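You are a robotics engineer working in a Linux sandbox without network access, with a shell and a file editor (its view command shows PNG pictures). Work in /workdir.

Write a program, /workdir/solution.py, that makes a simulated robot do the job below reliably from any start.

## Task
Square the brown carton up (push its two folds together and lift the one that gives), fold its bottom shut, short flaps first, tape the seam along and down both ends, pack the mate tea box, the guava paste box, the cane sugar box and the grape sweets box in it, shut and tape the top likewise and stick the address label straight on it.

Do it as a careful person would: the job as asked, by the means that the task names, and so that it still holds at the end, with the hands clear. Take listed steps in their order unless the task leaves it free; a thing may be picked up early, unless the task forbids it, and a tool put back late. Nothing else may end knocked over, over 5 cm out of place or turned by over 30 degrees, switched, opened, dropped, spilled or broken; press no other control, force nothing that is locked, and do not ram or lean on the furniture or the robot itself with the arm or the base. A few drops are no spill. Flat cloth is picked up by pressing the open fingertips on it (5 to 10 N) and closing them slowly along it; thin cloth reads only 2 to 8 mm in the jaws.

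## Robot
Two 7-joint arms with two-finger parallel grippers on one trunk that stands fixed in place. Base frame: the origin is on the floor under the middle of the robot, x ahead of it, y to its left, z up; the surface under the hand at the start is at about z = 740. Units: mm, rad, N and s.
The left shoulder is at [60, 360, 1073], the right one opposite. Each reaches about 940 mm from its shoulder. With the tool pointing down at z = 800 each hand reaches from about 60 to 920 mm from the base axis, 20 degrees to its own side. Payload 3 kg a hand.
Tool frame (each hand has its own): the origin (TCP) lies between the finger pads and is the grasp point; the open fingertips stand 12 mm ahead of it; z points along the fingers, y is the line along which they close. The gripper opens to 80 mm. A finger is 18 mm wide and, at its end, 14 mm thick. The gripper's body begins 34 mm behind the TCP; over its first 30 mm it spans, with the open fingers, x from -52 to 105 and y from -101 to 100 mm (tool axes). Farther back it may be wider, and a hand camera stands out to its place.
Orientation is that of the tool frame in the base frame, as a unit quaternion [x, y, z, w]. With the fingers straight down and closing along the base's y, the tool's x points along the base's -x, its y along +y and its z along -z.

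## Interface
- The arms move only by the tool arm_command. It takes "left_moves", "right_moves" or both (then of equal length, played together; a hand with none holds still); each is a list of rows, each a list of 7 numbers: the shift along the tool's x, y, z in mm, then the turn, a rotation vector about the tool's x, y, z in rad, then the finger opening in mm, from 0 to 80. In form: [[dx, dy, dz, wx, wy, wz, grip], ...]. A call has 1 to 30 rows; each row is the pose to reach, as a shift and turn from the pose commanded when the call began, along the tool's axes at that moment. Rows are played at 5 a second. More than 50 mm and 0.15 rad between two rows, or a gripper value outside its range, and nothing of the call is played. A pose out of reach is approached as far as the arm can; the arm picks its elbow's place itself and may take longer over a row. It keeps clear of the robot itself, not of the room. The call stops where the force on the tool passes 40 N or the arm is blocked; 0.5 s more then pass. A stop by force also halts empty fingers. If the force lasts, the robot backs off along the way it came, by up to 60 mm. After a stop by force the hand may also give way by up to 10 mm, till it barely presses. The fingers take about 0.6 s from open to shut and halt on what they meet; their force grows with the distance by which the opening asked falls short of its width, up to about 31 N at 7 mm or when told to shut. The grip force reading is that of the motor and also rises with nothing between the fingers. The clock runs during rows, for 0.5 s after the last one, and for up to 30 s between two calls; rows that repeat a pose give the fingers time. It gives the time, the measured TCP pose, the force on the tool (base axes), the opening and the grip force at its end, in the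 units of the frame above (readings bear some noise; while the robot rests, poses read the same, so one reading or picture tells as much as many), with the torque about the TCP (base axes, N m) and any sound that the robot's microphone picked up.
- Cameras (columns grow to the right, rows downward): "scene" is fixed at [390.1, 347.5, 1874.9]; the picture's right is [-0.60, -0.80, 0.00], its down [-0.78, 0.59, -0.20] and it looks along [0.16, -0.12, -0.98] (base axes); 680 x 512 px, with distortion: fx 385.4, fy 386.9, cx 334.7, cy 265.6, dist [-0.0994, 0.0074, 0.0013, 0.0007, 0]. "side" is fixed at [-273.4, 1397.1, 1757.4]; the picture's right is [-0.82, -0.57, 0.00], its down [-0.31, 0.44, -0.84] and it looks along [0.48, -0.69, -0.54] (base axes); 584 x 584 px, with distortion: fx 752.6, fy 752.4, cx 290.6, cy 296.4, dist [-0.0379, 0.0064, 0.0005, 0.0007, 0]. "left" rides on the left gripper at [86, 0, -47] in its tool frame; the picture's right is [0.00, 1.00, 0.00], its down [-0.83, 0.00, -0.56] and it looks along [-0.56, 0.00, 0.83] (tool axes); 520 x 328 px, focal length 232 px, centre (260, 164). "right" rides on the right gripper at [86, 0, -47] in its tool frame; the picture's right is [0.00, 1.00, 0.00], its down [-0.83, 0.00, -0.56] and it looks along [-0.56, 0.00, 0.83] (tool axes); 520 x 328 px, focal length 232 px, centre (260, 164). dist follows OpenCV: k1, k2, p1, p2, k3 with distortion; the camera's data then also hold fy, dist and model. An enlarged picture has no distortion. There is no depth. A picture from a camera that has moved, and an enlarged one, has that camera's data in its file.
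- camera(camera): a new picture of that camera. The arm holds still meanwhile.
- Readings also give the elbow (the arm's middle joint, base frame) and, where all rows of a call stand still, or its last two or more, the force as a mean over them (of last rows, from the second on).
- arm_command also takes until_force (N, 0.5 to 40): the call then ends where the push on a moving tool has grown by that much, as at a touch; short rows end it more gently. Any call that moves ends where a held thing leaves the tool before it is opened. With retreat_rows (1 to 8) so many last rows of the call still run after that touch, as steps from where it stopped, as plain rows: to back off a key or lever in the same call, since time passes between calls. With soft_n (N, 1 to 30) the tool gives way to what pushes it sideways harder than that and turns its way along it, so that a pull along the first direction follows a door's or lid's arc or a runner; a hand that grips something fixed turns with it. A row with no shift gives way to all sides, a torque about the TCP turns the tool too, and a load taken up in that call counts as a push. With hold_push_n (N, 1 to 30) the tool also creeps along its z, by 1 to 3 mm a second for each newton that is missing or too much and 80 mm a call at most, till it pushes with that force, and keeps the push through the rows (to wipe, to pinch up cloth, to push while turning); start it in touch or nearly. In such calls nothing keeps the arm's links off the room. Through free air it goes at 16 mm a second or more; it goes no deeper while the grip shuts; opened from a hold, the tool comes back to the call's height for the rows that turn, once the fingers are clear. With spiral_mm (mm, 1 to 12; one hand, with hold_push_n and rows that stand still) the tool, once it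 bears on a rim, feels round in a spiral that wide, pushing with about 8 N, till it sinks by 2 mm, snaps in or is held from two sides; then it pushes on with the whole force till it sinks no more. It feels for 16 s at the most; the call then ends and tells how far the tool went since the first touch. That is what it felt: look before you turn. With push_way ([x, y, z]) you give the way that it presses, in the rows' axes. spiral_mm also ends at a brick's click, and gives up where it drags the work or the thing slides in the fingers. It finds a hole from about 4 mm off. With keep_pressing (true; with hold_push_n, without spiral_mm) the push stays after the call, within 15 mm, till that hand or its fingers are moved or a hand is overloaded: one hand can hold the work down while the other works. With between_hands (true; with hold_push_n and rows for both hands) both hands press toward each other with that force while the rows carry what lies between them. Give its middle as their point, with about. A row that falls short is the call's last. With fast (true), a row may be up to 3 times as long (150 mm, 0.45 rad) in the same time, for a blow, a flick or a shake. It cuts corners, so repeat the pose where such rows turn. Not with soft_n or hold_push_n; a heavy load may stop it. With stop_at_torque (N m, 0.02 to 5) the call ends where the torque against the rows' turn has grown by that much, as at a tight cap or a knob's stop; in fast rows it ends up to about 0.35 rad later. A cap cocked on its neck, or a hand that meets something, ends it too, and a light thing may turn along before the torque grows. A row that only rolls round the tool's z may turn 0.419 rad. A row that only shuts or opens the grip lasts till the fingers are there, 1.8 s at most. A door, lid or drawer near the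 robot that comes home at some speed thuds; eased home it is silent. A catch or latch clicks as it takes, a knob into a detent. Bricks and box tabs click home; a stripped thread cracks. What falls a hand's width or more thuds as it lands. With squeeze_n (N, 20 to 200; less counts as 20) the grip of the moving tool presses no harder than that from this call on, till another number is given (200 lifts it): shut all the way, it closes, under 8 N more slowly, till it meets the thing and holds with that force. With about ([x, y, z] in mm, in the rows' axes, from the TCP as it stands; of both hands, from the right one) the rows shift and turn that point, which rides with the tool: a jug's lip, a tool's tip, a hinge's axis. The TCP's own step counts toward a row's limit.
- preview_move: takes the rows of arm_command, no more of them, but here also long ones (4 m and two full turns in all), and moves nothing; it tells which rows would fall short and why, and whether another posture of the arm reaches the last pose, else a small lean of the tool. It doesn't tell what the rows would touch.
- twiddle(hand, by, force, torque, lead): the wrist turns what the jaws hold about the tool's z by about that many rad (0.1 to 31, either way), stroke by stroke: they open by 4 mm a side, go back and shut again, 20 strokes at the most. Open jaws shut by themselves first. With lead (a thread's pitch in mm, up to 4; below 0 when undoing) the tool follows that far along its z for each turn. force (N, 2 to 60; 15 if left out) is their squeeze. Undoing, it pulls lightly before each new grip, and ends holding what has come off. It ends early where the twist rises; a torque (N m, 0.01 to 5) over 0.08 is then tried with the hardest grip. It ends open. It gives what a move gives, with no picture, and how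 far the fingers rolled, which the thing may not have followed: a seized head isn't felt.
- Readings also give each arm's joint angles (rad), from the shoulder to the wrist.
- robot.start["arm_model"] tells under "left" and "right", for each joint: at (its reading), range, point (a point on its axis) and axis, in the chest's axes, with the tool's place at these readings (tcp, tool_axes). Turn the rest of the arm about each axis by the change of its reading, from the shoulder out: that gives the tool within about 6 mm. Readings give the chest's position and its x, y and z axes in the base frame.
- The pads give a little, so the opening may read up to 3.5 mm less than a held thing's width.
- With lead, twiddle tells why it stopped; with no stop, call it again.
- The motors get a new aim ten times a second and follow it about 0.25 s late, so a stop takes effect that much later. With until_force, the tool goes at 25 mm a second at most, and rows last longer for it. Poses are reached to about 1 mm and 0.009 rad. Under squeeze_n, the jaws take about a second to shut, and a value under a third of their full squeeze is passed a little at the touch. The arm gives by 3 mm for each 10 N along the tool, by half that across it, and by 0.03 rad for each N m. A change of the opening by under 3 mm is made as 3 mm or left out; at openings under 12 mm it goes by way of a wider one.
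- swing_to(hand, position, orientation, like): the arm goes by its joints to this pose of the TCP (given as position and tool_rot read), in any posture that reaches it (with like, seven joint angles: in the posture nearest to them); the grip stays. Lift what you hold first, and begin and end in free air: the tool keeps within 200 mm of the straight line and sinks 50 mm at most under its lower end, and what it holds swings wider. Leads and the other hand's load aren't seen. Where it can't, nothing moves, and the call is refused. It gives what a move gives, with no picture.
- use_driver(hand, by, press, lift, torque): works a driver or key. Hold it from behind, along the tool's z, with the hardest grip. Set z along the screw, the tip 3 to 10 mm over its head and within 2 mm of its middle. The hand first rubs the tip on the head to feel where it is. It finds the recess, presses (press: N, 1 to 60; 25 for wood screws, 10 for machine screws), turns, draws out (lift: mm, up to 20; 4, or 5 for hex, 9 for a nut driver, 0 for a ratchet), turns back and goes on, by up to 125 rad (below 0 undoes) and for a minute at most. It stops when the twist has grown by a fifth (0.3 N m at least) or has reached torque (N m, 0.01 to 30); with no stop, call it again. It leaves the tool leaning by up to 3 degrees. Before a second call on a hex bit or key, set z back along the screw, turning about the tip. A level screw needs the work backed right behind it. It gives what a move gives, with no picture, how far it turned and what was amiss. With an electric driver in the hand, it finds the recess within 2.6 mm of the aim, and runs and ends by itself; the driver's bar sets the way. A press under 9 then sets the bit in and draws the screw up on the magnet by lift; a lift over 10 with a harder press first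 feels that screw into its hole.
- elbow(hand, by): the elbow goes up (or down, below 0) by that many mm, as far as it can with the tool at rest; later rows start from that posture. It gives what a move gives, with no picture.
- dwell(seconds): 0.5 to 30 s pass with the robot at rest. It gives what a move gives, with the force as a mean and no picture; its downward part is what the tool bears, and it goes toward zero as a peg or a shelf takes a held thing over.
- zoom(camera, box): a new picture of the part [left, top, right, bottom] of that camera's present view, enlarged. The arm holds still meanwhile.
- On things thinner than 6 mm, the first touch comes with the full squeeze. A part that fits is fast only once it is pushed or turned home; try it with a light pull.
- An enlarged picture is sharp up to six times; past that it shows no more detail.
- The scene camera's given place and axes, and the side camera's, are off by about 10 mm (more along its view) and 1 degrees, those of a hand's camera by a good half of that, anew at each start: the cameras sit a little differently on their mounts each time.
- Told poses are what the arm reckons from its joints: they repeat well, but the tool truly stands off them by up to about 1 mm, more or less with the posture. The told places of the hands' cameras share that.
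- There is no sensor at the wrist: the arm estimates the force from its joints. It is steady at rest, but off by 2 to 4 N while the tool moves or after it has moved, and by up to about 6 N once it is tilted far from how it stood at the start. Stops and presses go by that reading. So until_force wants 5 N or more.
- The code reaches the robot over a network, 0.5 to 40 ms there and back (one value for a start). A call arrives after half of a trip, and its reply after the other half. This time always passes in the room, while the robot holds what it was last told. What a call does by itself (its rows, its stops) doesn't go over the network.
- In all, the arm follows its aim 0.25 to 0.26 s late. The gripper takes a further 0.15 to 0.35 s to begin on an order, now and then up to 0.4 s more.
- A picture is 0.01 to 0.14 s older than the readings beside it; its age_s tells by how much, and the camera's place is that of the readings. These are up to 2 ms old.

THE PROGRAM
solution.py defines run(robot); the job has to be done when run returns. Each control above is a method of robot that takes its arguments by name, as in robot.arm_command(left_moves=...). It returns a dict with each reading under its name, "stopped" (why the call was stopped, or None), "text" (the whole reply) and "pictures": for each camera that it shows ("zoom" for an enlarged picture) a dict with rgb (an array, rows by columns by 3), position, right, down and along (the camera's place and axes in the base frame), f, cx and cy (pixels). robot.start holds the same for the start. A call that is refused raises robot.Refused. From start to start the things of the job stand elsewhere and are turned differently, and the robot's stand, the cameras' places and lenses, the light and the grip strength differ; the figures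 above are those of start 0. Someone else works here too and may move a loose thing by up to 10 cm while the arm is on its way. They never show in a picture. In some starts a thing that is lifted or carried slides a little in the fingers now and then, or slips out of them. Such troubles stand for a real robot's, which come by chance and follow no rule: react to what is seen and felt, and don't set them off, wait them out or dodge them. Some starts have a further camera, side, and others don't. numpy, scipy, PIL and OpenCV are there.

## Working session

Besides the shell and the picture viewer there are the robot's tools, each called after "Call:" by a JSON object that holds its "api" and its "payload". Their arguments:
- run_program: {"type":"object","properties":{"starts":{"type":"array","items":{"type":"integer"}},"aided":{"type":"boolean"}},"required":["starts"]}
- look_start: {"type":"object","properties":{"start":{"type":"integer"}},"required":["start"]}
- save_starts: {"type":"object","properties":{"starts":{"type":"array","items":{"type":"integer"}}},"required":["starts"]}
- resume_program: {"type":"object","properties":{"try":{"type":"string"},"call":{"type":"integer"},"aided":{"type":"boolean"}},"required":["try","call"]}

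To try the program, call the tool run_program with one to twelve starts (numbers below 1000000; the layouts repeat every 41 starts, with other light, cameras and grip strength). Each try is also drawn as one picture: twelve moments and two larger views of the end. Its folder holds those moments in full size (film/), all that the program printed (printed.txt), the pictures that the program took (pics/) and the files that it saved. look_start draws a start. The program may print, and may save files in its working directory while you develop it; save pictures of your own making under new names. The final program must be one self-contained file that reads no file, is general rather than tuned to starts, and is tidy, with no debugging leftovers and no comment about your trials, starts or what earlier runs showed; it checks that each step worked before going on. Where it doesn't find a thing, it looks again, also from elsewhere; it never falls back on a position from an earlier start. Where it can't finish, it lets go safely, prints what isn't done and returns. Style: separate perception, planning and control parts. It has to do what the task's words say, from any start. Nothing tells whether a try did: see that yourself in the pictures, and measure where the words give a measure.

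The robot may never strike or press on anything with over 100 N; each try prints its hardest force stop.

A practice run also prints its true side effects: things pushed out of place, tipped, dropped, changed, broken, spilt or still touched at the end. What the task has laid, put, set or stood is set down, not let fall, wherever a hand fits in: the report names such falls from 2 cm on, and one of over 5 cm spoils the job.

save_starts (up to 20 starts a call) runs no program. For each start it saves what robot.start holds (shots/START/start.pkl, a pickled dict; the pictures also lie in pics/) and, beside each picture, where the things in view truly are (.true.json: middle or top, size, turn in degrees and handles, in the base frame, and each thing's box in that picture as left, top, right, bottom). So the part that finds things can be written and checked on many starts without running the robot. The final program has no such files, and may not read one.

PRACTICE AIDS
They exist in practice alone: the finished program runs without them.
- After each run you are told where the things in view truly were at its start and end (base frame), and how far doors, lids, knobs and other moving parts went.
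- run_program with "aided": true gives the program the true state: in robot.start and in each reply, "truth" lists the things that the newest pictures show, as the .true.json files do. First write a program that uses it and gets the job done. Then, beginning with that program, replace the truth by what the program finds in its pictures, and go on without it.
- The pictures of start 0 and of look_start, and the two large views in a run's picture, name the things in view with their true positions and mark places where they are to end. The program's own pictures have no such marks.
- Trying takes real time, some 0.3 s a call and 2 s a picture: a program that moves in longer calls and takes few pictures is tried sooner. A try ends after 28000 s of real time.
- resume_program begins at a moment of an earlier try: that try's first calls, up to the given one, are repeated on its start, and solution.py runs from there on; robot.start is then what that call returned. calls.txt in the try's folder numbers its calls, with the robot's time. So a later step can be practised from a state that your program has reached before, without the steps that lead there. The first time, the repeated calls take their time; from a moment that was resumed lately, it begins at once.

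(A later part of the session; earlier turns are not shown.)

View /workdir/dev/m.png

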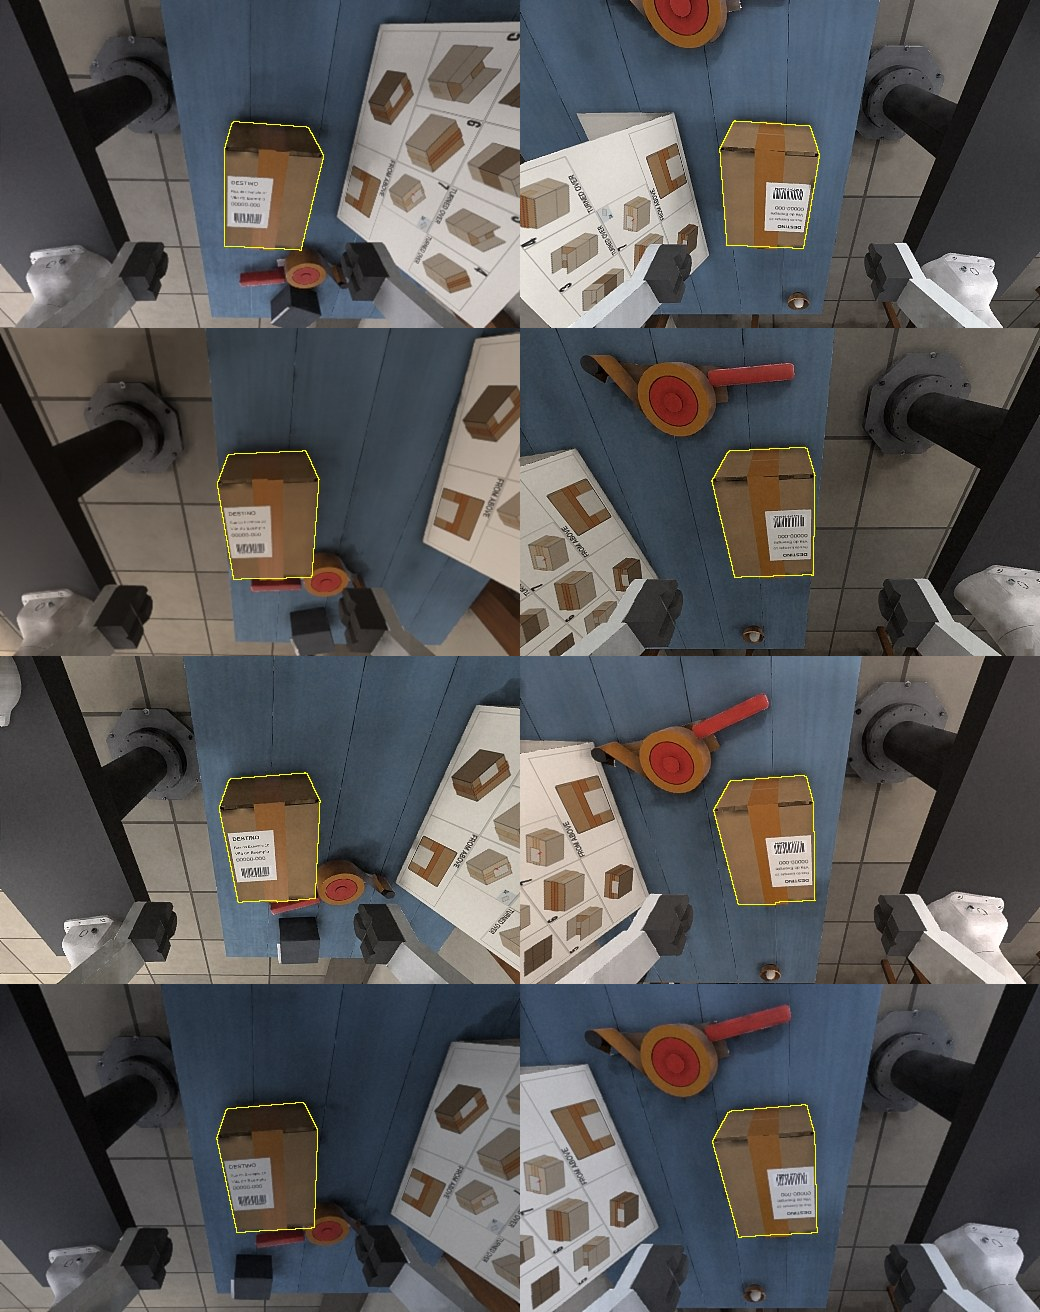

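View /workdir/runs/063_start13/film.png

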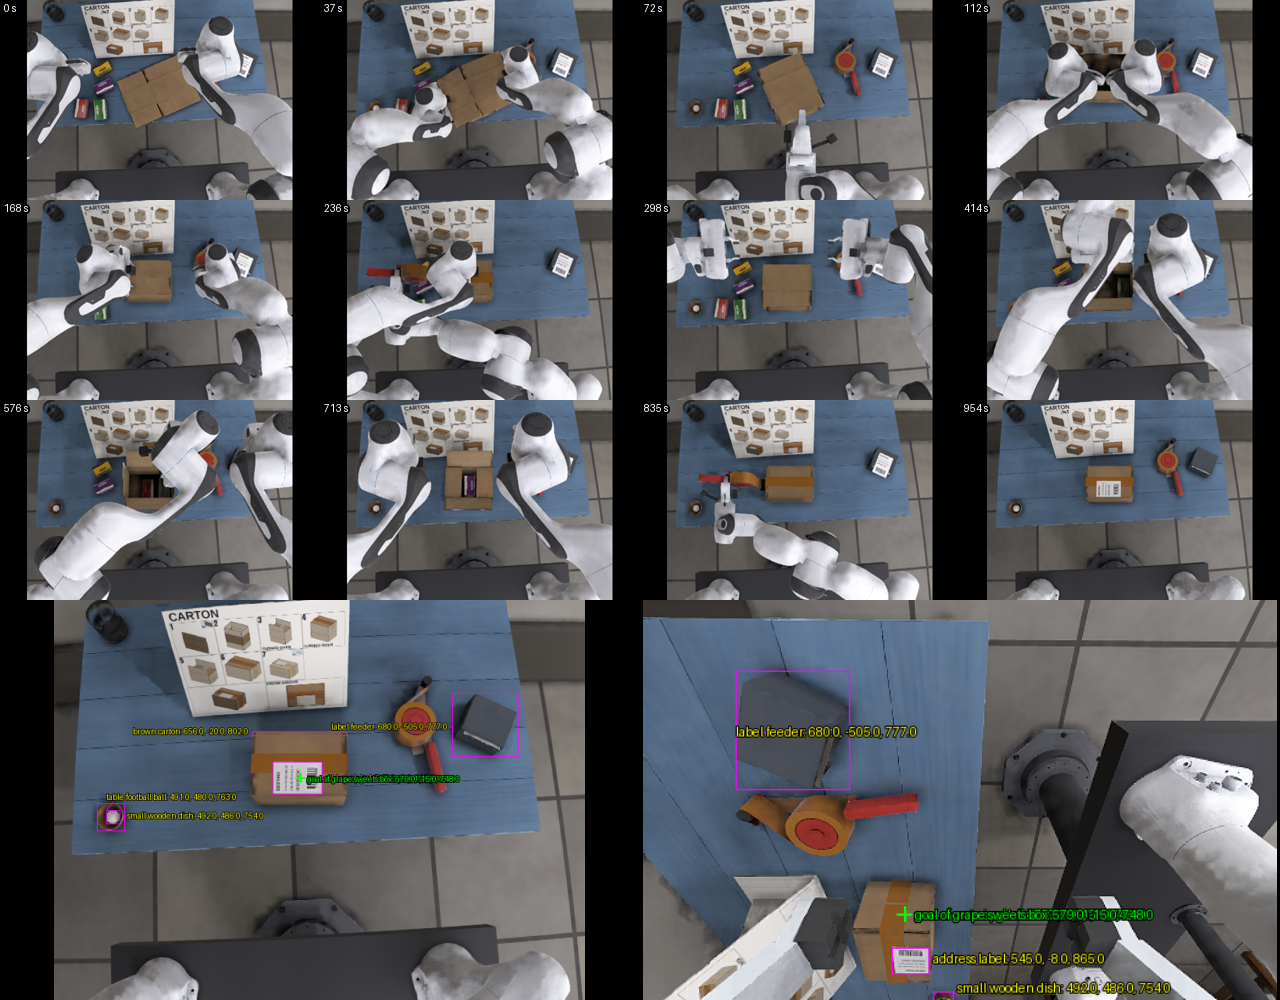

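```bash
cd /workdir && ls src dev | head -100 && wc -l src/*.py && cat dev/mk.sh && cat dev/ov.py
```

```text
dev:
arm.py
build.sh
e1.py
e2.py
ed.py
f0.txt
f1.txt
fake.py
fk.sh
fl.py
flip.py
gun.py
kin.py
lab.py
ld.py
lg.sh
lib.py
lq.sh
m.png
m0.png
m1.png
mk.sh
mont.py
ov.py
pr.sh
sq.py
src_060
src_062
src_063
summ.py
summ2.py
sv.py
t1.py
t10.py
t11.py
t12.py
t13.py
t14.py
t15.py
t16.py
t2.py
t20.py
t21.py
t22.py
t23.py
t24.py
t3.py
t4.py
t5.py
t6.py
t7.py
t8.py
t9.py
viz.py
x1.py
x2.py

src:
00_head.py
10_geometry.py
20_shapes.py
30_perception.py
32_finders.py
40_planning.py
42_moves.py
50_control.py
52_mover.py
60_job.py
   26 src/00_head.py
  107 src/10_geometry.py
  160 src/20_shapes.py
  253 src/30_perception.py
  177 src/32_finders.py
  162 src/40_planning.py
  373 src/42_moves.py
  151 src/50_control.py
  104 src/52_mover.py
  619 src/60_job.py
 2132 total
#!/bin/bash
# mk.sh -> final solution.py from src/ ; mk.sh ov.py -> with dev overlays. R=run K=step resumes; L=last step; M=max setbacks
cd /workdir; cat src/*.py > solution.py; for f in "$@"; do cat dev/$f >> solution.py; done
[ -n "$F" ] && echo "FIRST=$F" >> solution.py; [ -n "$L" ] && echo "LAST=$L" >> solution.py; [ -n "$M" ] && echo "MAX_SETBACKS=$M" >> solution.py
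if [ -n "$R" ]; then python3 - "$(ls runs/${R}*/states.pkl | head -1)" <<'P'
import sys,pickle,base64,zlib,os
S=pickle.load(open(sys.argv[1],'rb')); k=int(os.environ['K'])
open('solution.py','a').write('RESUME=%r\n'%base64.b64encode(S[k]).decode())
print('resume',sys.argv[1].split('/')[1],'call',pickle.loads(zlib.decompress(S[k]))['n'])
P
fi
python3 -m py_compile solution.py && echo built $(wc -l < solution.py)


# ---------------- dev overlay
import pickle, zlib, base64, sys, time, traceback
from PIL import Image
np.set_printoptions(precision=1, suppress=True, linewidth=250)
class D: n = 0; truth = {}; job = None; f = open('log.txt', 'w'); states = {}; k = 0; stop_after = None; fits = []
def log(*a): print(*a, file=D.f, flush=True)
def tstate():
    t = D.truth; c = t.get('brown carton')
    if not c: return ''
    fl = ' '.join('%s=%.0f' % (k.split()[2][0] + k.split()[3][0], v['now']) for k, v in sorted(t.items()) if 'flap' in k and abs(v.get('now', 0)) > 3)
    w = t.get('brown carton left wall', {}).get('now', -1)
    return 'C%s y%.0f t%.0f w%.0f %s' % (np.round(c['centre']).astype(int), c['yaw'], c.get('tilt', 0), w, fl)
_call = Arms.call
def call(s, control, **a):
    try: r = _call(s, control, **a)
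    except s.robot.Refused as e:
        D.n += 1; log('#%d REFUSED %s %s' % (D.n, control, e)); raise
    D.n += 1
    tr = r.get('truth')
    if tr is not None:
        if isinstance(tr, dict): tr = tr.get('things', [])
        new = {o['name']: o for o in tr}
        for k, o in new.items():
            old = D.truth.get(k)
            if old and not k.startswith('brown') and 'centre' in o and np.linalg.norm(np.subtract(o['centre'], old['centre'])) > 3 and min(np.linalg.norm(s.pose(h)[:3, 3] - o['centre']) for h in HANDS) > 130:
                log('   MOVED', k, old['centre'], o['centre'], o['yaw'])
        D.truth.update(new)
    fr = [f.name for f in traceback.extract_stack()[:-1] if f.name not in ('call', '<lambda>', '<listcomp>', 'move', 'run', 'picture', '<module>', 'wrapped', 'work', 'go', '_run_code', 'attempt')][-2:]
    if control == 'preview_move':
        if 'fall short' in r['text']: log('#%d preview' % D.n, r['text'][:260].replace(chr(10), ' '))
        return r
    if control in ('camera', 'zoom'): log('#%d cam %s' % (D.n, a['camera'])); return r
    hs = [h for h in HANDS if h + '_moves' in a or a.get('hand') == h] or HANDS
    ex = [l for l in r['text'].splitlines() if l.startswith('heard') or 'out of reach' in l or 'fell short' in l]
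    g = D.truth.get('red tape gun')
    if g and tr is not None and 'red tape gun' in new and s.opening['right'] == 0 and 15 < s.width('right') < 30:
        a_, b_ = carry(inverse(s.pose('right')), [g['handles'][0], g['centre']]); d_ = b_ - a_; dr = np.arctan2(d_[2], -d_[0])
        ex.insert(0, 'GUN droop %.0f dx %.0f dz %.0f f%.0f' % (np.degrees(dr), 59 - a_[0] * np.cos(dr) + a_[2] * np.sin(dr), a_[2] * np.cos(dr) + a_[0] * np.sin(dr) - 2, r['right_grip_force']))
    if 'grip_gently' in fr: ex.append('f%.1f' % r['left_grip_force'])
    log('#%d %.0fs %s%s' % (D.n, r['clock'], '/'.join(fr), '' if control == 'arm_command' else ' ' + control), *['%s%s F%s w%.0f%s' % (h[0].upper(), s.pose(h)[:3, 3].round().astype(int), s.force(h), s.width(h), ' q%s' % s.joints(h) if fr[-1] in ('travel', 'swing', 'bring', 'raise_elbow') else '') for h in hs], '|', tstate(), r['stopped'] or '', *[e[:200] for e in ex])
    return r
Arms.call = call
_ra = Arms.resume_aim
def resume_aim(s, *hands):
    for h in hands:
        d, a = apart(s.aim[h], s.pose(h))
        if d > 1.8 or a > .8: log('   sync', h, s.pose(h)[:3, 3] - s.aim[h][:3, 3], '%.1f' % a)
    _ra(s, *hands)
Arms.resume_aim = resume_aim
def true_carton():
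    t = D.truth; c = t.get('brown carton')
    return c
def sheet(views, shape, name):
    ims = []
    for v in views[-4:]:
        im = v.rgb.astype(np.uint8).copy()
        if shape is not None:
            m = v.silhouette(shape); im[(m - cv2.erode(m, np.ones((3, 3), np.uint8))) > 0] = (255, 255, 0)
        ims.append(im)
    Image.fromarray(np.hstack(ims)).save('v%03d_%s.jpg' % (D.n, name), quality=88)
_fit_carton = fit_carton
def fit_carton(views, guess, reaches=(14, 10, 6, 4, 3, 2)):
    c, f = _fit_carton(views, guess, reaches)
    front = min((carry(c.frame, (sx * (SHORT / 2 * cos(c.skew) + BOARD / 2), sx * SHORT / 2 * sin(c.skew), 0)) for sx in (1, -1)), key=lambda p: np.linalg.norm(p - D.truth['brown carton']['centre'])) if 'brown carton' in D.truth else 0
    err = '' if 'brown carton' not in D.truth else 'err%s %.1f' % (front - D.truth['brown carton']['centre'], wrap(yaw_of(c.ground) - D.truth['brown carton']['yaw'] - 90, 180))
    log('   carton', place_of(c.ground), 'skew %.1f' % c.skew, np.array(c.flaps), 'sup %.2f/%d' % (f.support, f.length), 'moved', f.values[:3], err, '|', tstate())
    sheet(views, c.shape(), 'carton'); D.fits.append((D.n, guess, [(v.rgb.astype(np.uint8), v.told, v.focal, v.centre, v.clear > .5, v.lens) for v in views] if len(views) < 5 else None, dict(D.truth)))
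    return c, f
_locate = locate
def locate(views, colour, shape, z, guess, *a, **k):
    pose, f = _locate(views, colour, shape, z, guess, *a, **k); err = ''
    if D.truth:
        key = lambda o: o['handles'][0] if o['name'] == 'red tape gun' else o['centre']
        o = min((o for o in D.truth.values() if 'centre' in o and not o['name'].startswith('brown')), key=lambda o: np.linalg.norm(pose[:2, 3] - key(o)[:2]))
        err = '%s err%s %.1f' % (o['name'], pose[:2, 3] - key(o)[:2], wrap(yaw_of(pose) - o['yaw'], 90))
    log('   locate', colour, f.values, 'score %.2f' % (guess[3] if len(guess) > 3 else 0), 'sup %.2f/%d' % (f.support, f.length), err)
    if len(views) < 5: sheet(views, placed(pose, shape), colour)
    return pose, f
def logged(name, show=lambda r: r):
    f = globals()[name]
    def g(*a, **k):
        r = f(*a, **k); log('   %s ->' % name, show(r)); return r
    globals()[name] = g
logged('find_box_inside', lambda r: r if r is None else r[:3, 3]); logged('gun_sag'); logged('is_taped'); logged('find_label_on', lambda r: r if r is None else place_of(r))
_shows_inside = shows_inside
def shows_inside(views, name, carton):
    inside = inside_points(carton)
    log('   inside', name, {c: '%.3f' % share_of(views, c, inside) for c, _ in BOXES.values()}, [(k[:4], np.round(carry(inverse(carton.ground), D.truth[k]['centre'])).astype(int).tolist(), round(wrap(D.truth[k]['yaw'] - yaw_of(carton.ground), 180)), D.truth[k].get('tilt')) for k in BOXES if k in D.job.lifted and k in D.truth])
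    D.fits.append((-D.n, carton, [(v.rgb.astype(np.uint8), v.told, v.focal, v.centre, v.clear > .5, v.lens) for v in views], dict(D.truth)))
    o = D.truth[name]; log('   shows', _shows_inside(views, name, carton)); return bool(np.all(np.abs(carry(inverse(carton.ground), o['centre'])[:2]) < (75, 110))) if globals().get('CHEAT') else _shows_inside(views, name, carton)
_ga = Job.gun_angle
def ga(s, kind, f):
    r = _ga(s, kind, f); log('   angle', kind, '%.0f' % r, 'of', gun_angles(kind, s.arms.strength('right'))); return r
Job.gun_angle = ga
_steps = Job.steps
def snapshot(job, index):
    own = {k: v for k, v in vars(job).items() if k not in ('arms', 'mover', 'room', 'eyes', 'outcomes')}
    c = job.carton
    S = dict(own=own, room=vars(job.room), lenses={h: (l.error, l.cast) for h, l in job.eyes.lenses.items()}, carton=c and vars(c), aim=job.arms.aim, opening=job.arms.opening, height=job.mover.height, index=index, n=D.n, truth=D.truth, model=D.model)
    D.states[index] = zlib.compress(pickle.dumps(S)); pickle.dump(D.states, open('states.pkl', 'wb'))
def steps(job):
    D.job = job; out = []; first = 0
    if 'RESUME' in globals():
        S = D.S; first = globals().get('FIRST', S['index']); vars(job).update({k: v for k, v in S['own'].items() if k != 'doubts'}); vars(job.room).update(S['room'])
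        for h, (e, c) in S['lenses'].items(): job.eyes.lenses[h].error, job.eyes.lenses[h].cast = e, c
        job.eyes.carton = S['carton'] and Carton(**S['carton']); job.arms.aim, job.arms.opening, job.mover.height, D.n, D.truth = S['aim'], S['opening'], S['height'], S['n'], S['truth']
    def wrap_step(i, name, step):
        def wrapped():
            if i not in D.states: snapshot(job, i)
            log('== %d %s (after call %d)' % (i, name, D.n))
            try: return step()
            except Setback as e:
                log('   SETBACK', e); D.k += 1
                if D.k >= globals().get('MAX_SETBACKS', 99): print('%s: %s' % (name, e)); raise Quit()
                raise
        return wrapped
    return [(name, wrap_step(i, name, step)) for i, (name, step) in enumerate(_steps(job))][first:globals().get('LAST', 98) + 1]
Job.steps = steps
class Quit(BaseException): pass
_run = run
def run(robot):
    if 'RESUME' in globals():
        D.S = pickle.loads(zlib.decompress(base64.b64decode(RESUME))); robot.start.update(D.S['model'])
    D.model = {k: robot.start[k] for k in ('arm_model', 'chest axes', 'chest position')}
    tr = robot.start.get('truth')
    if tr: D.truth.update({o['name']: o for o in (tr.get('things') if isinstance(tr, dict) else tr)})
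    try: _run(robot)
    except Quit: pass
    finally:
        open('fits.pkl', 'wb').write(zlib.compress(pickle.dumps([(n, vars(g), vs and [(cv2.imencode('.png', v[0])[1], *v[1:5], vars(v[5])) for v in vs], t) for n, g, vs, t in D.fits]), 1))
        log('END', D.n, tstate())
```

```bash
cd /workdir && cp -r src dev/src_066 && M=4 dev/mk.sh ov.py
```

```text
built 2266
```

Call:
{"api": "run_program", "payload": {"starts": [2,6,7,3,15,20], "aided": true}}

```text
start 2: the program ran to its end; ended at 474 s after 309 calls; force stops 3, the hardest at 50 N; side effects: none; picture: runs/066_start2/film.png
truly, at the start (base frame, mm): brown carton middle [546.0, 50.0, 742.0], turned -70.0 degrees; mate tea box middle [521.0, 257.0, 759.0], turned 76.0 degrees; brown carton inside top [495.0, 32.0, 818.0], turned -70.0 degrees; guava paste box middle [468.0, 381.0, 757.0], turned 89.0 degrees; cane sugar box middle [662.0, 257.0, 755.0], turned 26.0 degrees; grape sweets box middle [792.0, 287.0, 756.0], turned 25.0 degrees; address label middle [655.0, -551.0, 815.0], turned -111.0 degrees; brown carton right wall middle [610.0, -123.0, 744.0], turned to 2.0 degrees (shut 90.0, open 0.0); brown carton back wall middle [598.0, -90.0, 751.0], turned to 178.0 degrees (shut 90.0, open 0.0); brown carton right top flap middle [699.0, -90.0, 744.0], turned to -0.0 degrees (shut 90.0, open 0.0); brown carton back top flap middle [691.0, -56.0, 751.0], turned to 0.0 degrees (shut 90.0, open 0.0); brown carton right bottom flap middle [521.0, -156.0, 744.0], turned to -0.0 degrees (shut 90.0, open 0.0); brown carton back bottom flap middle [505.0, -124.0, 751.0], turned to 0.0 degrees (shut 90.0, open 0.0); red tape gun middle [672.0, -363.0, 769.0], turned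 14.0 degrees; table football ball middle [609.0, 420.0, 763.0], turned -143.0 degrees; brown carton left wall middle [534.0, 83.0, 748.0], turned to 2.0 degrees (shut 90.0, open 0.0)
truly, at the end (base frame, mm): brown carton middle [596.0, 3.0, 802.0], turned -89.0 degrees; mate tea box middle [521.0, 257.0, 759.0], turned 76.0 degrees; brown carton inside top [519.0, 2.0, 748.0], turned -89.0 degrees; guava paste box middle [468.0, 381.0, 757.0], turned 89.0 degrees; cane sugar box middle [662.0, 257.0, 755.0], turned 26.0 degrees; grape sweets box middle [792.0, 287.0, 756.0], turned 25.0 degrees; address label middle [655.0, -551.0, 815.0], turned -111.0 degrees; brown carton back top flap middle [441.0, 3.0, 901.0], turned to -1.5 degrees (shut 90.0, open 0.0); brown carton right top flap middle [520.0, -98.0, 896.0], turned to 16.7 degrees (shut 90.0, open 0.0); brown carton front top flap middle [628.0, 4.0, 883.0], turned to -57.9 degrees (shut 90.0, open 0.0); brown carton left top flap middle [517.0, 127.0, 895.0], turned to -18.4 degrees (shut 90.0, open 0.0); brown carton back wall middle [442.0, 3.0, 802.0], turned to 89.4 degrees (shut 90.0, open 0.0); brown carton right wall middle [520.0, -109.0, 802.0], turned to 90.6 degrees (shut 90.0, open 0.0); brown carton left wall middle [517.0, 115.0, 802.0], turned to 90.6 degrees (shut 90.0, open 0.0); brown carton right bottom flap middle [520.0, -71.0, 747.0], turned to 92.4 degrees (shut 90.0, open 0.0); brown carton back bottom flap middle [480.0, 3.0, 742.0], turned to 90.3 degrees (shut 90.0, open 0.0)
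truly, parts that move: brown carton right wall turns from 90 (shut) to 0 (open) degrees: 2 at the start, 2 to 135 on the way, 90.6 at the end; brown carton back wall turns from 90 (shut) to 0 (open) degrees: 178 at the start, 45 to 178 on the way, 89.4 at the end; brown carton right top flap turns from 90 (shut) to 0 (open) degrees: -0 at the start, -0 to 30.9 on the way, 16.7 at the end; brown carton back top flap turns from 90 (shut) to 0 (open) degrees: 0 at the start, -9 to 1.2 on the way, -1.5 at the end; brown carton right bottom flap turns from 90 (shut) to 0 (open) degrees: -0 at the start, -0 to 150.8 on the way, 92.4 at the end; brown carton back bottom flap turns from 90 (shut) to 0 (open) degrees: 0 at the start, -2.2 to 90.4 on the way, 90.3 at the end; brown carton left wall turns from 90 (shut) to 0 (open) degrees: 2 at the start, 2 to 135 on the way, 90.6 at the end; brown carton left top flap turns from 90 (shut) to 0 (open) degrees: 0 at the start, -18.4 to 0 on the way, -18.4 at the end
standing the carton on its top: the carton seems to have been moved
taping the bottom: the tape does not catch on the carton
taping the bottom: stopped in row 5 (right hand): the held thing left the tool; the commanded pose is now the measured one
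opening the top: stopped in row 17 (right hand): the force on the tool passed its limit at 42 N (the readings are from after the stop); the commanded pose is now the measured one
opening the top: the carton seems to have been moved

start 6: the program ran to its end; ended at 851 s after 529 calls; force stops 0; side effects: none; picture: runs/066_start6/film.png
truly, at the start (base frame, mm): brown carton middle [681.0, 109.0, 742.0], turned -80.0 degrees; mate tea box middle [640.0, 297.0, 759.0], turned 6.0 degrees; brown carton inside top [628.0, 99.0, 818.0], turned -80.0 degrees; guava paste box middle [625.0, 382.0, 757.0], turned -13.0 degrees; cane sugar box middle [903.0, 257.0, 755.0], turned 90.0 degrees; grape sweets box middle [775.0, 323.0, 756.0], turned 1.0 degrees; address label middle [610.0, -445.0, 815.0], turned -93.0 degrees; brown carton back bottom flap middle [611.0, -56.0, 751.0], turned to 0.0 degrees (shut 90.0, open 0.0); red tape gun middle [730.0, -246.0, 769.0], turned 2.0 degrees; brown carton back wall middle [708.0, -38.0, 751.0], turned to 178.0 degrees (shut 90.0, open 0.0); brown carton back top flap middle [806.0, -20.0, 751.0], turned to 0.0 degrees (shut 90.0, open 0.0); brown carton left bottom flap middle [582.0, 126.0, 748.0], turned to 0.0 degrees (shut 90.0, open 0.0); label feeder middle [636.0, -446.0, 777.0], turned -93.0 degrees; brown carton front bottom flap middle [584.0, 91.0, 742.0], turned to 0.0 degrees (shut 90.0, open 0.0); brown carton left wall middle [675.0, 144.0, 748.0], turned to 2.0 degrees (shut 90.0, open 0.0); table football ball middle [631.0, 518.0, 763.0], turned 177.0 degrees
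truly, at the end (base frame, mm): brown carton middle [716.0, 8.0, 802.0], turned -91.0 degrees; mate tea box middle [629.0, -69.0, 766.0], turned -1.0 degrees; brown carton inside top [639.0, 10.0, 748.0], turned -91.0 degrees; guava paste box middle [626.0, 19.0, 762.0], turned 180.0 degrees; cane sugar box middle [625.0, 10.0, 794.0], turned -5.0 degrees; grape sweets box middle [630.0, 9.0, 825.0], turned 179.0 degrees; address label middle [604.0, 17.0, 865.0], turned -1.0 degrees; table football ball middle [631.0, 518.0, 763.0], turned 177.0 degrees; label feeder middle [636.0, -446.0, 777.0], turned -93.0 degrees; small wooden dish middle [635.0, 523.0, 754.0], turned -97.0 degrees
truly, parts that move: brown carton back bottom flap turns from 90 (shut) to 0 (open) degrees: 0 at the start, -2.5 to 90.4 on the way, 90 at the end; brown carton back wall turns from 90 (shut) to 0 (open) degrees: 178 at the start, 45 to 178 on the way, 89.3 at the end; brown carton back top flap turns from 90 (shut) to 0 (open) degrees: 0 at the start, -92.3 to 90.5 on the way, 90.4 at the end; brown carton left bottom flap turns from 90 (shut) to 0 (open) degrees: 0 at the start, 0 to 149.9 on the way, 89.7 at the end; brown carton front bottom flap turns from 90 (shut) to 0 (open) degrees: 0 at the start, -1.3 to 90.4 on the way, 90 at the end; brown carton left wall turns from 90 (shut) to 0 (open) degrees: 2 at the start, 2 to 135 on the way, 90.7 at the end; brown carton left top flap turns from 90 (shut) to 0 (open) degrees: 0 at the start, 0 to 153 on the way, 92.5 at the end; brown carton right bottom flap turns from 90 (shut) to 0 (open) degrees: -0 at the start, -0 to 152.5 on the way, 89.9 at the end
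packing the mate tea box: stopped in row 1 (left hand): the arm was blocked (hand on something outside); the commanded pose is now the measured one
Done.

start 7: the program ran to its end; ended at 629 s after 421 calls; force stops 0; side effects: none; picture: runs/066_start7/film.png
truly, at the start (base frame, mm): brown carton middle [630.0, -12.0, 742.0], turned -97.0 degrees; mate tea box middle [542.0, 169.0, 759.0], turned 5.0 degrees; brown carton inside top [575.0, -6.0, 818.0], turned -97.0 degrees; guava paste box middle [536.0, 276.0, 757.0], turned 3.0 degrees; cane sugar box middle [726.0, 164.0, 755.0], turned 163.0 degrees; grape sweets box middle [679.0, 282.0, 756.0], turned 137.0 degrees; address label middle [679.0, -529.0, 815.0], turned -102.0 degrees; brown carton back bottom flap middle [514.0, -150.0, 751.0], turned to 0.0 degrees (shut 90.0, open 0.0); table football ball middle [507.0, 415.0, 763.0], turned -175.0 degrees; brown carton back wall middle [612.0, -161.0, 751.0], turned to 178.0 degrees (shut 90.0, open 0.0); small wooden dish middle [511.0, 421.0, 754.0], turned -89.0 degrees; brown carton front bottom flap middle [531.0, -1.0, 742.0], turned to 0.0 degrees (shut 90.0, open 0.0); brown carton left bottom flap middle [539.0, 34.0, 748.0], turned to 0.0 degrees (shut 90.0, open 0.0); brown carton left wall middle [634.0, 22.0, 748.0], turned to 2.0 degrees (shut 90.0, open 0.0); brown carton back top flap middle [710.0, -173.0, 751.0], turned to 0.0 degrees (shut 90.0, open 0.0); red tape gun middle [602.0, -353.0, 769.0], turned 6.0 degrees
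truly, at the end (base frame, mm): brown carton middle [647.0, -93.0, 802.0], turned -101.0 degrees; mate tea box middle [543.0, -154.0, 766.0], turned -13.0 degrees; brown carton inside top [572.0, -79.0, 748.0], turned -101.0 degrees; guava paste box middle [560.0, -66.0, 763.0], turned 169.0 degrees; cane sugar box middle [559.0, -75.0, 794.0], turned -11.0 degrees; grape sweets box middle [679.0, 282.0, 756.0], turned 138.0 degrees; address label middle [679.0, -529.0, 815.0], turned -102.0 degrees; table football ball middle [507.0, 415.0, 763.0], turned -175.0 degrees; small wooden dish middle [511.0, 421.0, 754.0], turned -89.0 degrees; brown carton left wall middle [593.0, 33.0, 802.0], turned to 91.2 degrees (shut 90.0, open 0.0); brown carton left top flap middle [593.0, 33.0, 897.0], turned to 0.0 degrees (shut 90.0, open 0.0); brown carton left bottom flap middle [585.0, -4.0, 746.0], turned to 90.0 degrees (shut 90.0, open 0.0); brown carton right top flap middle [551.0, -187.0, 897.0], turned to 0.0 degrees (shut 90.0, open 0.0); brown carton front bottom flap middle [610.0, -86.0, 742.0], turned to 90.3 degrees (shut 90.0, open 0.0); red tape gun middle [604.0, -352.0, 769.0], turned 6.0 degrees; brown carton back bottom flap middle [534.0, -68.0, 742.0], turned to 90.3 degrees (shut 90.0, open 0.0)
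truly, parts that move: brown carton back bottom flap turns from 90 (shut) to 0 (open) degrees: 0 at the start, -2.2 to 90.4 on the way, 90.3 at the end; brown carton back wall turns from 90 (shut) to 0 (open) degrees: 178 at the start, 45 to 178 on the way, 88.8 at the end; brown carton front bottom flap turns from 90 (shut) to 0 (open) degrees: 0 at the start, -0.8 to 90.5 on the way, 90.3 at the end; brown carton left bottom flap turns from 90 (shut) to 0 (open) degrees: 0 at the start, 0 to 152.9 on the way, 90 at the end; brown carton left wall turns from 90 (shut) to 0 (open) degrees: 2 at the start, 2 to 135 on the way, 91.2 at the end; brown carton back top flap turns from 90 (shut) to 0 (open) degrees: 0 at the start, -92.8 to 1.5 on the way, -54.3 at the end; brown carton left top flap turns from 90 (shut) to 0 (open) degrees: 0 at the start, 0 to 0 on the way, 0 at the end; brown carton front top flap turns from 90 (shut) to 0 (open) degrees: 0 at the start, -91.7 to 1.6 on the way, -53 at the end
packing the mate tea box: stopped in row 10 (left hand): the held thing left the tool; the commanded pose is now the measured one
packing the mate tea box: stopped in row 4 (left hand): the held thing left the tool; the commanded pose is now the measured one
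packing the guava paste box: stopped in row 4 (left hand): the held thing left the tool; the commanded pose is now the measured one
packing the grape sweets box: stopped in row 4 (left hand): the held thing left the tool; the commanded pose is now the measured one

start 3: the program ran to its end; ended at 907 s after 567 calls; force stops 0; side effects: none; picture: runs/066_start3/film.png
truly, at the start (base frame, mm): brown carton middle [623.0, 124.0, 742.0], turned -91.0 degrees; mate tea box middle [657.0, 341.0, 759.0], turned 7.0 degrees; brown carton inside top [568.0, 126.0, 818.0], turned -91.0 degrees; guava paste box middle [612.0, 459.0, 757.0], turned -173.0 degrees; cane sugar box middle [794.0, 331.0, 755.0], turned 49.0 degrees; grape sweets box middle [805.0, 454.0, 756.0], turned -8.0 degrees; address label middle [677.0, -383.0, 815.0], turned -114.0 degrees; table football ball middle [618.0, 560.0, 763.0], turned 153.0 degrees; small wooden dish middle [624.0, 563.0, 754.0], turned -121.0 degrees; brown carton right wall middle [618.0, -61.0, 744.0], turned to 2.0 degrees (shut 90.0, open 0.0); brown carton back wall middle [619.0, -25.0, 751.0], turned to 178.0 degrees (shut 90.0, open 0.0); brown carton right bottom flap middle [524.0, -58.0, 744.0], turned to -0.0 degrees (shut 90.0, open 0.0); brown carton back bottom flap middle [521.0, -23.0, 751.0], turned to 0.0 degrees (shut 90.0, open 0.0); brown carton right top flap middle [713.0, -63.0, 744.0], turned to -0.0 degrees (shut 90.0, open 0.0); brown carton back top flap middle [718.0, -28.0, 751.0], turned to 0.0 degrees (shut 90.0, open 0.0); brown carton left bottom flap middle [529.0, 162.0, 748.0], turned to 0.0 degrees (shut 90.0, open 0.0)
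truly, at the end (base frame, mm): brown carton middle [665.0, 25.0, 802.0], turned -89.0 degrees; mate tea box middle [579.0, -53.0, 766.0], turned 175.0 degrees; brown carton inside top [588.0, 23.0, 748.0], turned -89.0 degrees; guava paste box middle [576.0, 32.0, 762.0], turned -179.0 degrees; cane sugar box middle [574.0, 21.0, 794.0], turned -179.0 degrees; grape sweets box middle [575.0, 21.0, 825.0], turned -179.0 degrees; address label middle [552.0, 31.0, 865.0], turned 2.0 degrees; table football ball middle [618.0, 560.0, 763.0], turned 153.0 degrees; small wooden dish middle [624.0, 563.0, 754.0], turned -121.0 degrees
truly, parts that move: brown carton right wall turns from 90 (shut) to 0 (open) degrees: 2 at the start, 2 to 135 on the way, 90.7 at the end; brown carton back wall turns from 90 (shut) to 0 (open) degrees: 178 at the start, 45 to 178 on the way, 89.3 at the end; brown carton right bottom flap turns from 90 (shut) to 0 (open) degrees: -0 at the start, -0 to 152.4 on the way, 89.7 at the end; brown carton back bottom flap turns from 90 (shut) to 0 (open) degrees: 0 at the start, -2.4 to 90.4 on the way, 90 at the end; brown carton right top flap turns from 90 (shut) to 0 (open) degrees: -0 at the start, -0 to 154.6 on the way, 93.6 at the end; brown carton back top flap turns from 90 (shut) to 0 (open) degrees: 0 at the start, -92.7 to 90.5 on the way, 90.5 at the end; brown carton left bottom flap turns from 90 (shut) to 0 (open) degrees: 0 at the start, 0 to 149 on the way, 89.7 at the end; brown carton left wall turns from 90 (shut) to 0 (open) degrees: 2 at the start, 2 to 135 on the way, 90.7 at the end
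packing the mate tea box: the mate tea box seems to have been moved
packing the guava paste box: stopped in row 6 (left hand): the held thing left the tool; the commanded pose is now the measured one
Done.

start 15: the program ran to its end; ended at 485 s after 320 calls; force stops 0; side effects: parcel mate is still touched; picture: runs/066_start15/film.png
truly, at the start (base frame, mm): brown carton middle [575.0, 55.0, 742.0], turned -90.0 degrees; mate tea box middle [453.0, 259.0, 759.0], turned -174.0 degrees; brown carton inside top [520.0, 55.0, 818.0], turned -90.0 degrees; guava paste box middle [458.0, 420.0, 757.0], turned -1.0 degrees; cane sugar box middle [689.0, 222.0, 755.0], turned -25.0 degrees; grape sweets box middle [649.0, 392.0, 756.0], turned 112.0 degrees; address label middle [565.0, -470.0, 815.0], turned -90.0 degrees; brown carton back bottom flap middle [476.0, -95.0, 751.0], turned to 0.0 degrees (shut 90.0, open 0.0); brown carton back wall middle [575.0, -95.0, 751.0], turned to 178.0 degrees (shut 90.0, open 0.0); brown carton back top flap middle [674.0, -95.0, 751.0], turned to 0.0 degrees (shut 90.0, open 0.0); brown carton front bottom flap middle [476.0, 55.0, 742.0], turned to 0.0 degrees (shut 90.0, open 0.0); brown carton left bottom flap middle [480.0, 90.0, 748.0], turned to 0.0 degrees (shut 90.0, open 0.0); brown carton left wall middle [575.0, 90.0, 748.0], turned to 2.0 degrees (shut 90.0, open 0.0); red tape gun middle [613.0, -318.0, 769.0], turned 5.0 degrees; table football ball middle [557.0, 454.0, 763.0], turned -176.0 degrees; brown carton front top flap middle [674.0, 55.0, 742.0], turned to 0.0 degrees (shut 90.0, open 0.0)
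truly, at the end (base frame, mm): brown carton middle [692.0, -135.0, 802.0], turned -120.0 degrees; mate tea box middle [478.0, 191.0, 1113.0], turned -171.0 degrees; brown carton inside top [625.0, -97.0, 748.0], turned -120.0 degrees; guava paste box middle [458.0, 420.0, 757.0], turned -1.0 degrees; cane sugar box middle [689.0, 222.0, 755.0], turned -25.0 degrees; grape sweets box middle [649.0, 392.0, 756.0], turned 112.0 degrees; address label middle [565.0, -470.0, 815.0], turned -90.0 degrees; brown carton back top flap middle [533.0, -41.0, 886.0], turned to -53.9 degrees (shut 90.0, open 0.0); label feeder middle [591.0, -470.0, 777.0], turned -90.0 degrees; brown carton right top flap middle [571.0, -193.0, 897.0], turned to 0.0 degrees (shut 90.0, open 0.0); brown carton left top flap middle [681.0, 2.0, 897.0], turned to 0.1 degrees (shut 90.0, open 0.0); red tape gun middle [612.0, -325.0, 769.0], turned 5.0 degrees; brown carton front top flap middle [719.0, -150.0, 886.0], turned to -53.1 degrees (shut 90.0, open 0.0); brown carton back wall middle [560.0, -56.0, 802.0], turned to 88.9 degrees (shut 90.0, open 0.0); brown carton right wall middle [570.0, -192.0, 802.0], turned to 91.1 degrees (shut 90.0, open 0.0); brown carton left wall middle [681.0, 2.0, 802.0], turned to 91.1 degrees (shut 90.0, open 0.0)
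truly, parts that move: brown carton back bottom flap turns from 90 (shut) to 0 (open) degrees: 0 at the start, -2.4 to 90.3 on the way, 90.2 at the end; brown carton back wall turns from 90 (shut) to 0 (open) degrees: 178 at the start, 45 to 178 on the way, 88.9 at the end; brown carton back top flap turns from 90 (shut) to 0 (open) degrees: 0 at the start, -92.3 to 1.5 on the way, -53.9 at the end; brown carton front bottom flap turns from 90 (shut) to 0 (open) degrees: 0 at the start, -0.9 to 90.6 on the way, 90.4 at the end; brown carton left bottom flap turns from 90 (shut) to 0 (open) degrees: 0 at the start, 0 to 145.8 on the way, 90.7 at the end; brown carton left wall turns from 90 (shut) to 0 (open) degrees: 2 at the start, 2 to 135 on the way, 91.1 at the end; brown carton front top flap turns from 90 (shut) to 0 (open) degrees: 0 at the start, -92 to 1.3 on the way, -53.1 at the end; brown carton right wall turns from 90 (shut) to 0 (open) degrees: 2 at the start, 2 to 135 on the way, 91.1 at the end
packing the mate tea box: the fingers do not get round the mate tea box
packing the mate tea box: the mate tea box does not go down into the carton
packing the mate tea box: the work is out of the left arm's reach
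packing the mate tea box: the work is out of the left arm's reach

start 20: the program ran to its end; ended at 887 s after 528 calls; force stops 0; side effects: none; picture: runs/066_start20/film.png
truly, at the start (base frame, mm): brown carton middle [534.0, 173.0, 742.0], turned -91.0 degrees; mate tea box middle [519.0, 335.0, 759.0], turned 4.0 degrees; brown carton inside top [479.0, 174.0, 818.0], turned -91.0 degrees; guava paste box middle [554.0, 451.0, 757.0], turned 99.0 degrees; cane sugar box middle [662.0, 365.0, 755.0], turned 129.0 degrees; grape sweets box middle [672.0, 490.0, 756.0], turned -45.0 degrees; address label middle [644.0, -389.0, 815.0], turned -93.0 degrees; brown carton back top flap middle [630.0, 22.0, 751.0], turned to 0.0 degrees (shut 90.0, open 0.0); brown carton back wall middle [532.0, 23.0, 751.0], turned to 178.0 degrees (shut 90.0, open 0.0); table football ball middle [503.0, 596.0, 763.0], turned 161.0 degrees; brown carton left bottom flap middle [439.0, 210.0, 748.0], turned to 0.0 degrees (shut 90.0, open 0.0); brown carton front top flap middle [633.0, 172.0, 742.0], turned to 0.0 degrees (shut 90.0, open 0.0); small wooden dish middle [508.0, 600.0, 754.0], turned -112.0 degrees; brown carton left wall middle [534.0, 208.0, 748.0], turned to 2.0 degrees (shut 90.0, open 0.0); brown carton back bottom flap middle [433.0, 25.0, 751.0], turned to 0.0 degrees (shut 90.0, open 0.0); brown carton left top flap middle [629.0, 207.0, 748.0], turned to 0.0 degrees (shut 90.0, open 0.0)
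truly, at the end (base frame, mm): brown carton middle [652.0, 10.0, 802.0], turned -90.0 degrees; mate tea box middle [561.0, -67.0, 766.0], turned 176.0 degrees; brown carton inside top [575.0, 10.0, 748.0], turned -90.0 degrees; guava paste box middle [564.0, 21.0, 760.0], turned -1.0 degrees; cane sugar box middle [563.0, 10.0, 792.0], turned -1.0 degrees; grape sweets box middle [563.0, 10.0, 823.0], turned 180.0 degrees; address label middle [538.0, 17.0, 865.0], turned 0.0 degrees; table football ball middle [503.0, 596.0, 763.0], turned 161.0 degrees; small wooden dish middle [508.0, 600.0, 754.0], turned -112.0 degrees
truly, parts that move: brown carton back top flap turns from 90 (shut) to 0 (open) degrees: 0 at the start, -93.1 to 90.5 on the way, 90.5 at the end; brown carton back wall turns from 90 (shut) to 0 (open) degrees: 178 at the start, 45 to 178 on the way, 89.1 at the end; brown carton left bottom flap turns from 90 (shut) to 0 (open) degrees: 0 at the start, 0 to 150 on the way, 89.7 at the end; brown carton front top flap turns from 90 (shut) to 0 (open) degrees: 0 at the start, -92.2 to 90.4 on the way, 90.4 at the end; brown carton left wall turns from 90 (shut) to 0 (open) degrees: 2 at the start, 2 to 135 on the way, 90.9 at the end; brown carton back bottom flap turns from 90 (shut) to 0 (open) degrees: 0 at the start, -2.1 to 90.4 on the way, 90 at the end; brown carton left top flap turns from 90 (shut) to 0 (open) degrees: 0 at the start, 0 to 150.8 on the way, 93.7 at the end; brown carton front bottom flap turns from 90 (shut) to 0 (open) degrees: 0 at the start, -0.4 to 90.5 on the way, 90 at the end
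Done.
```

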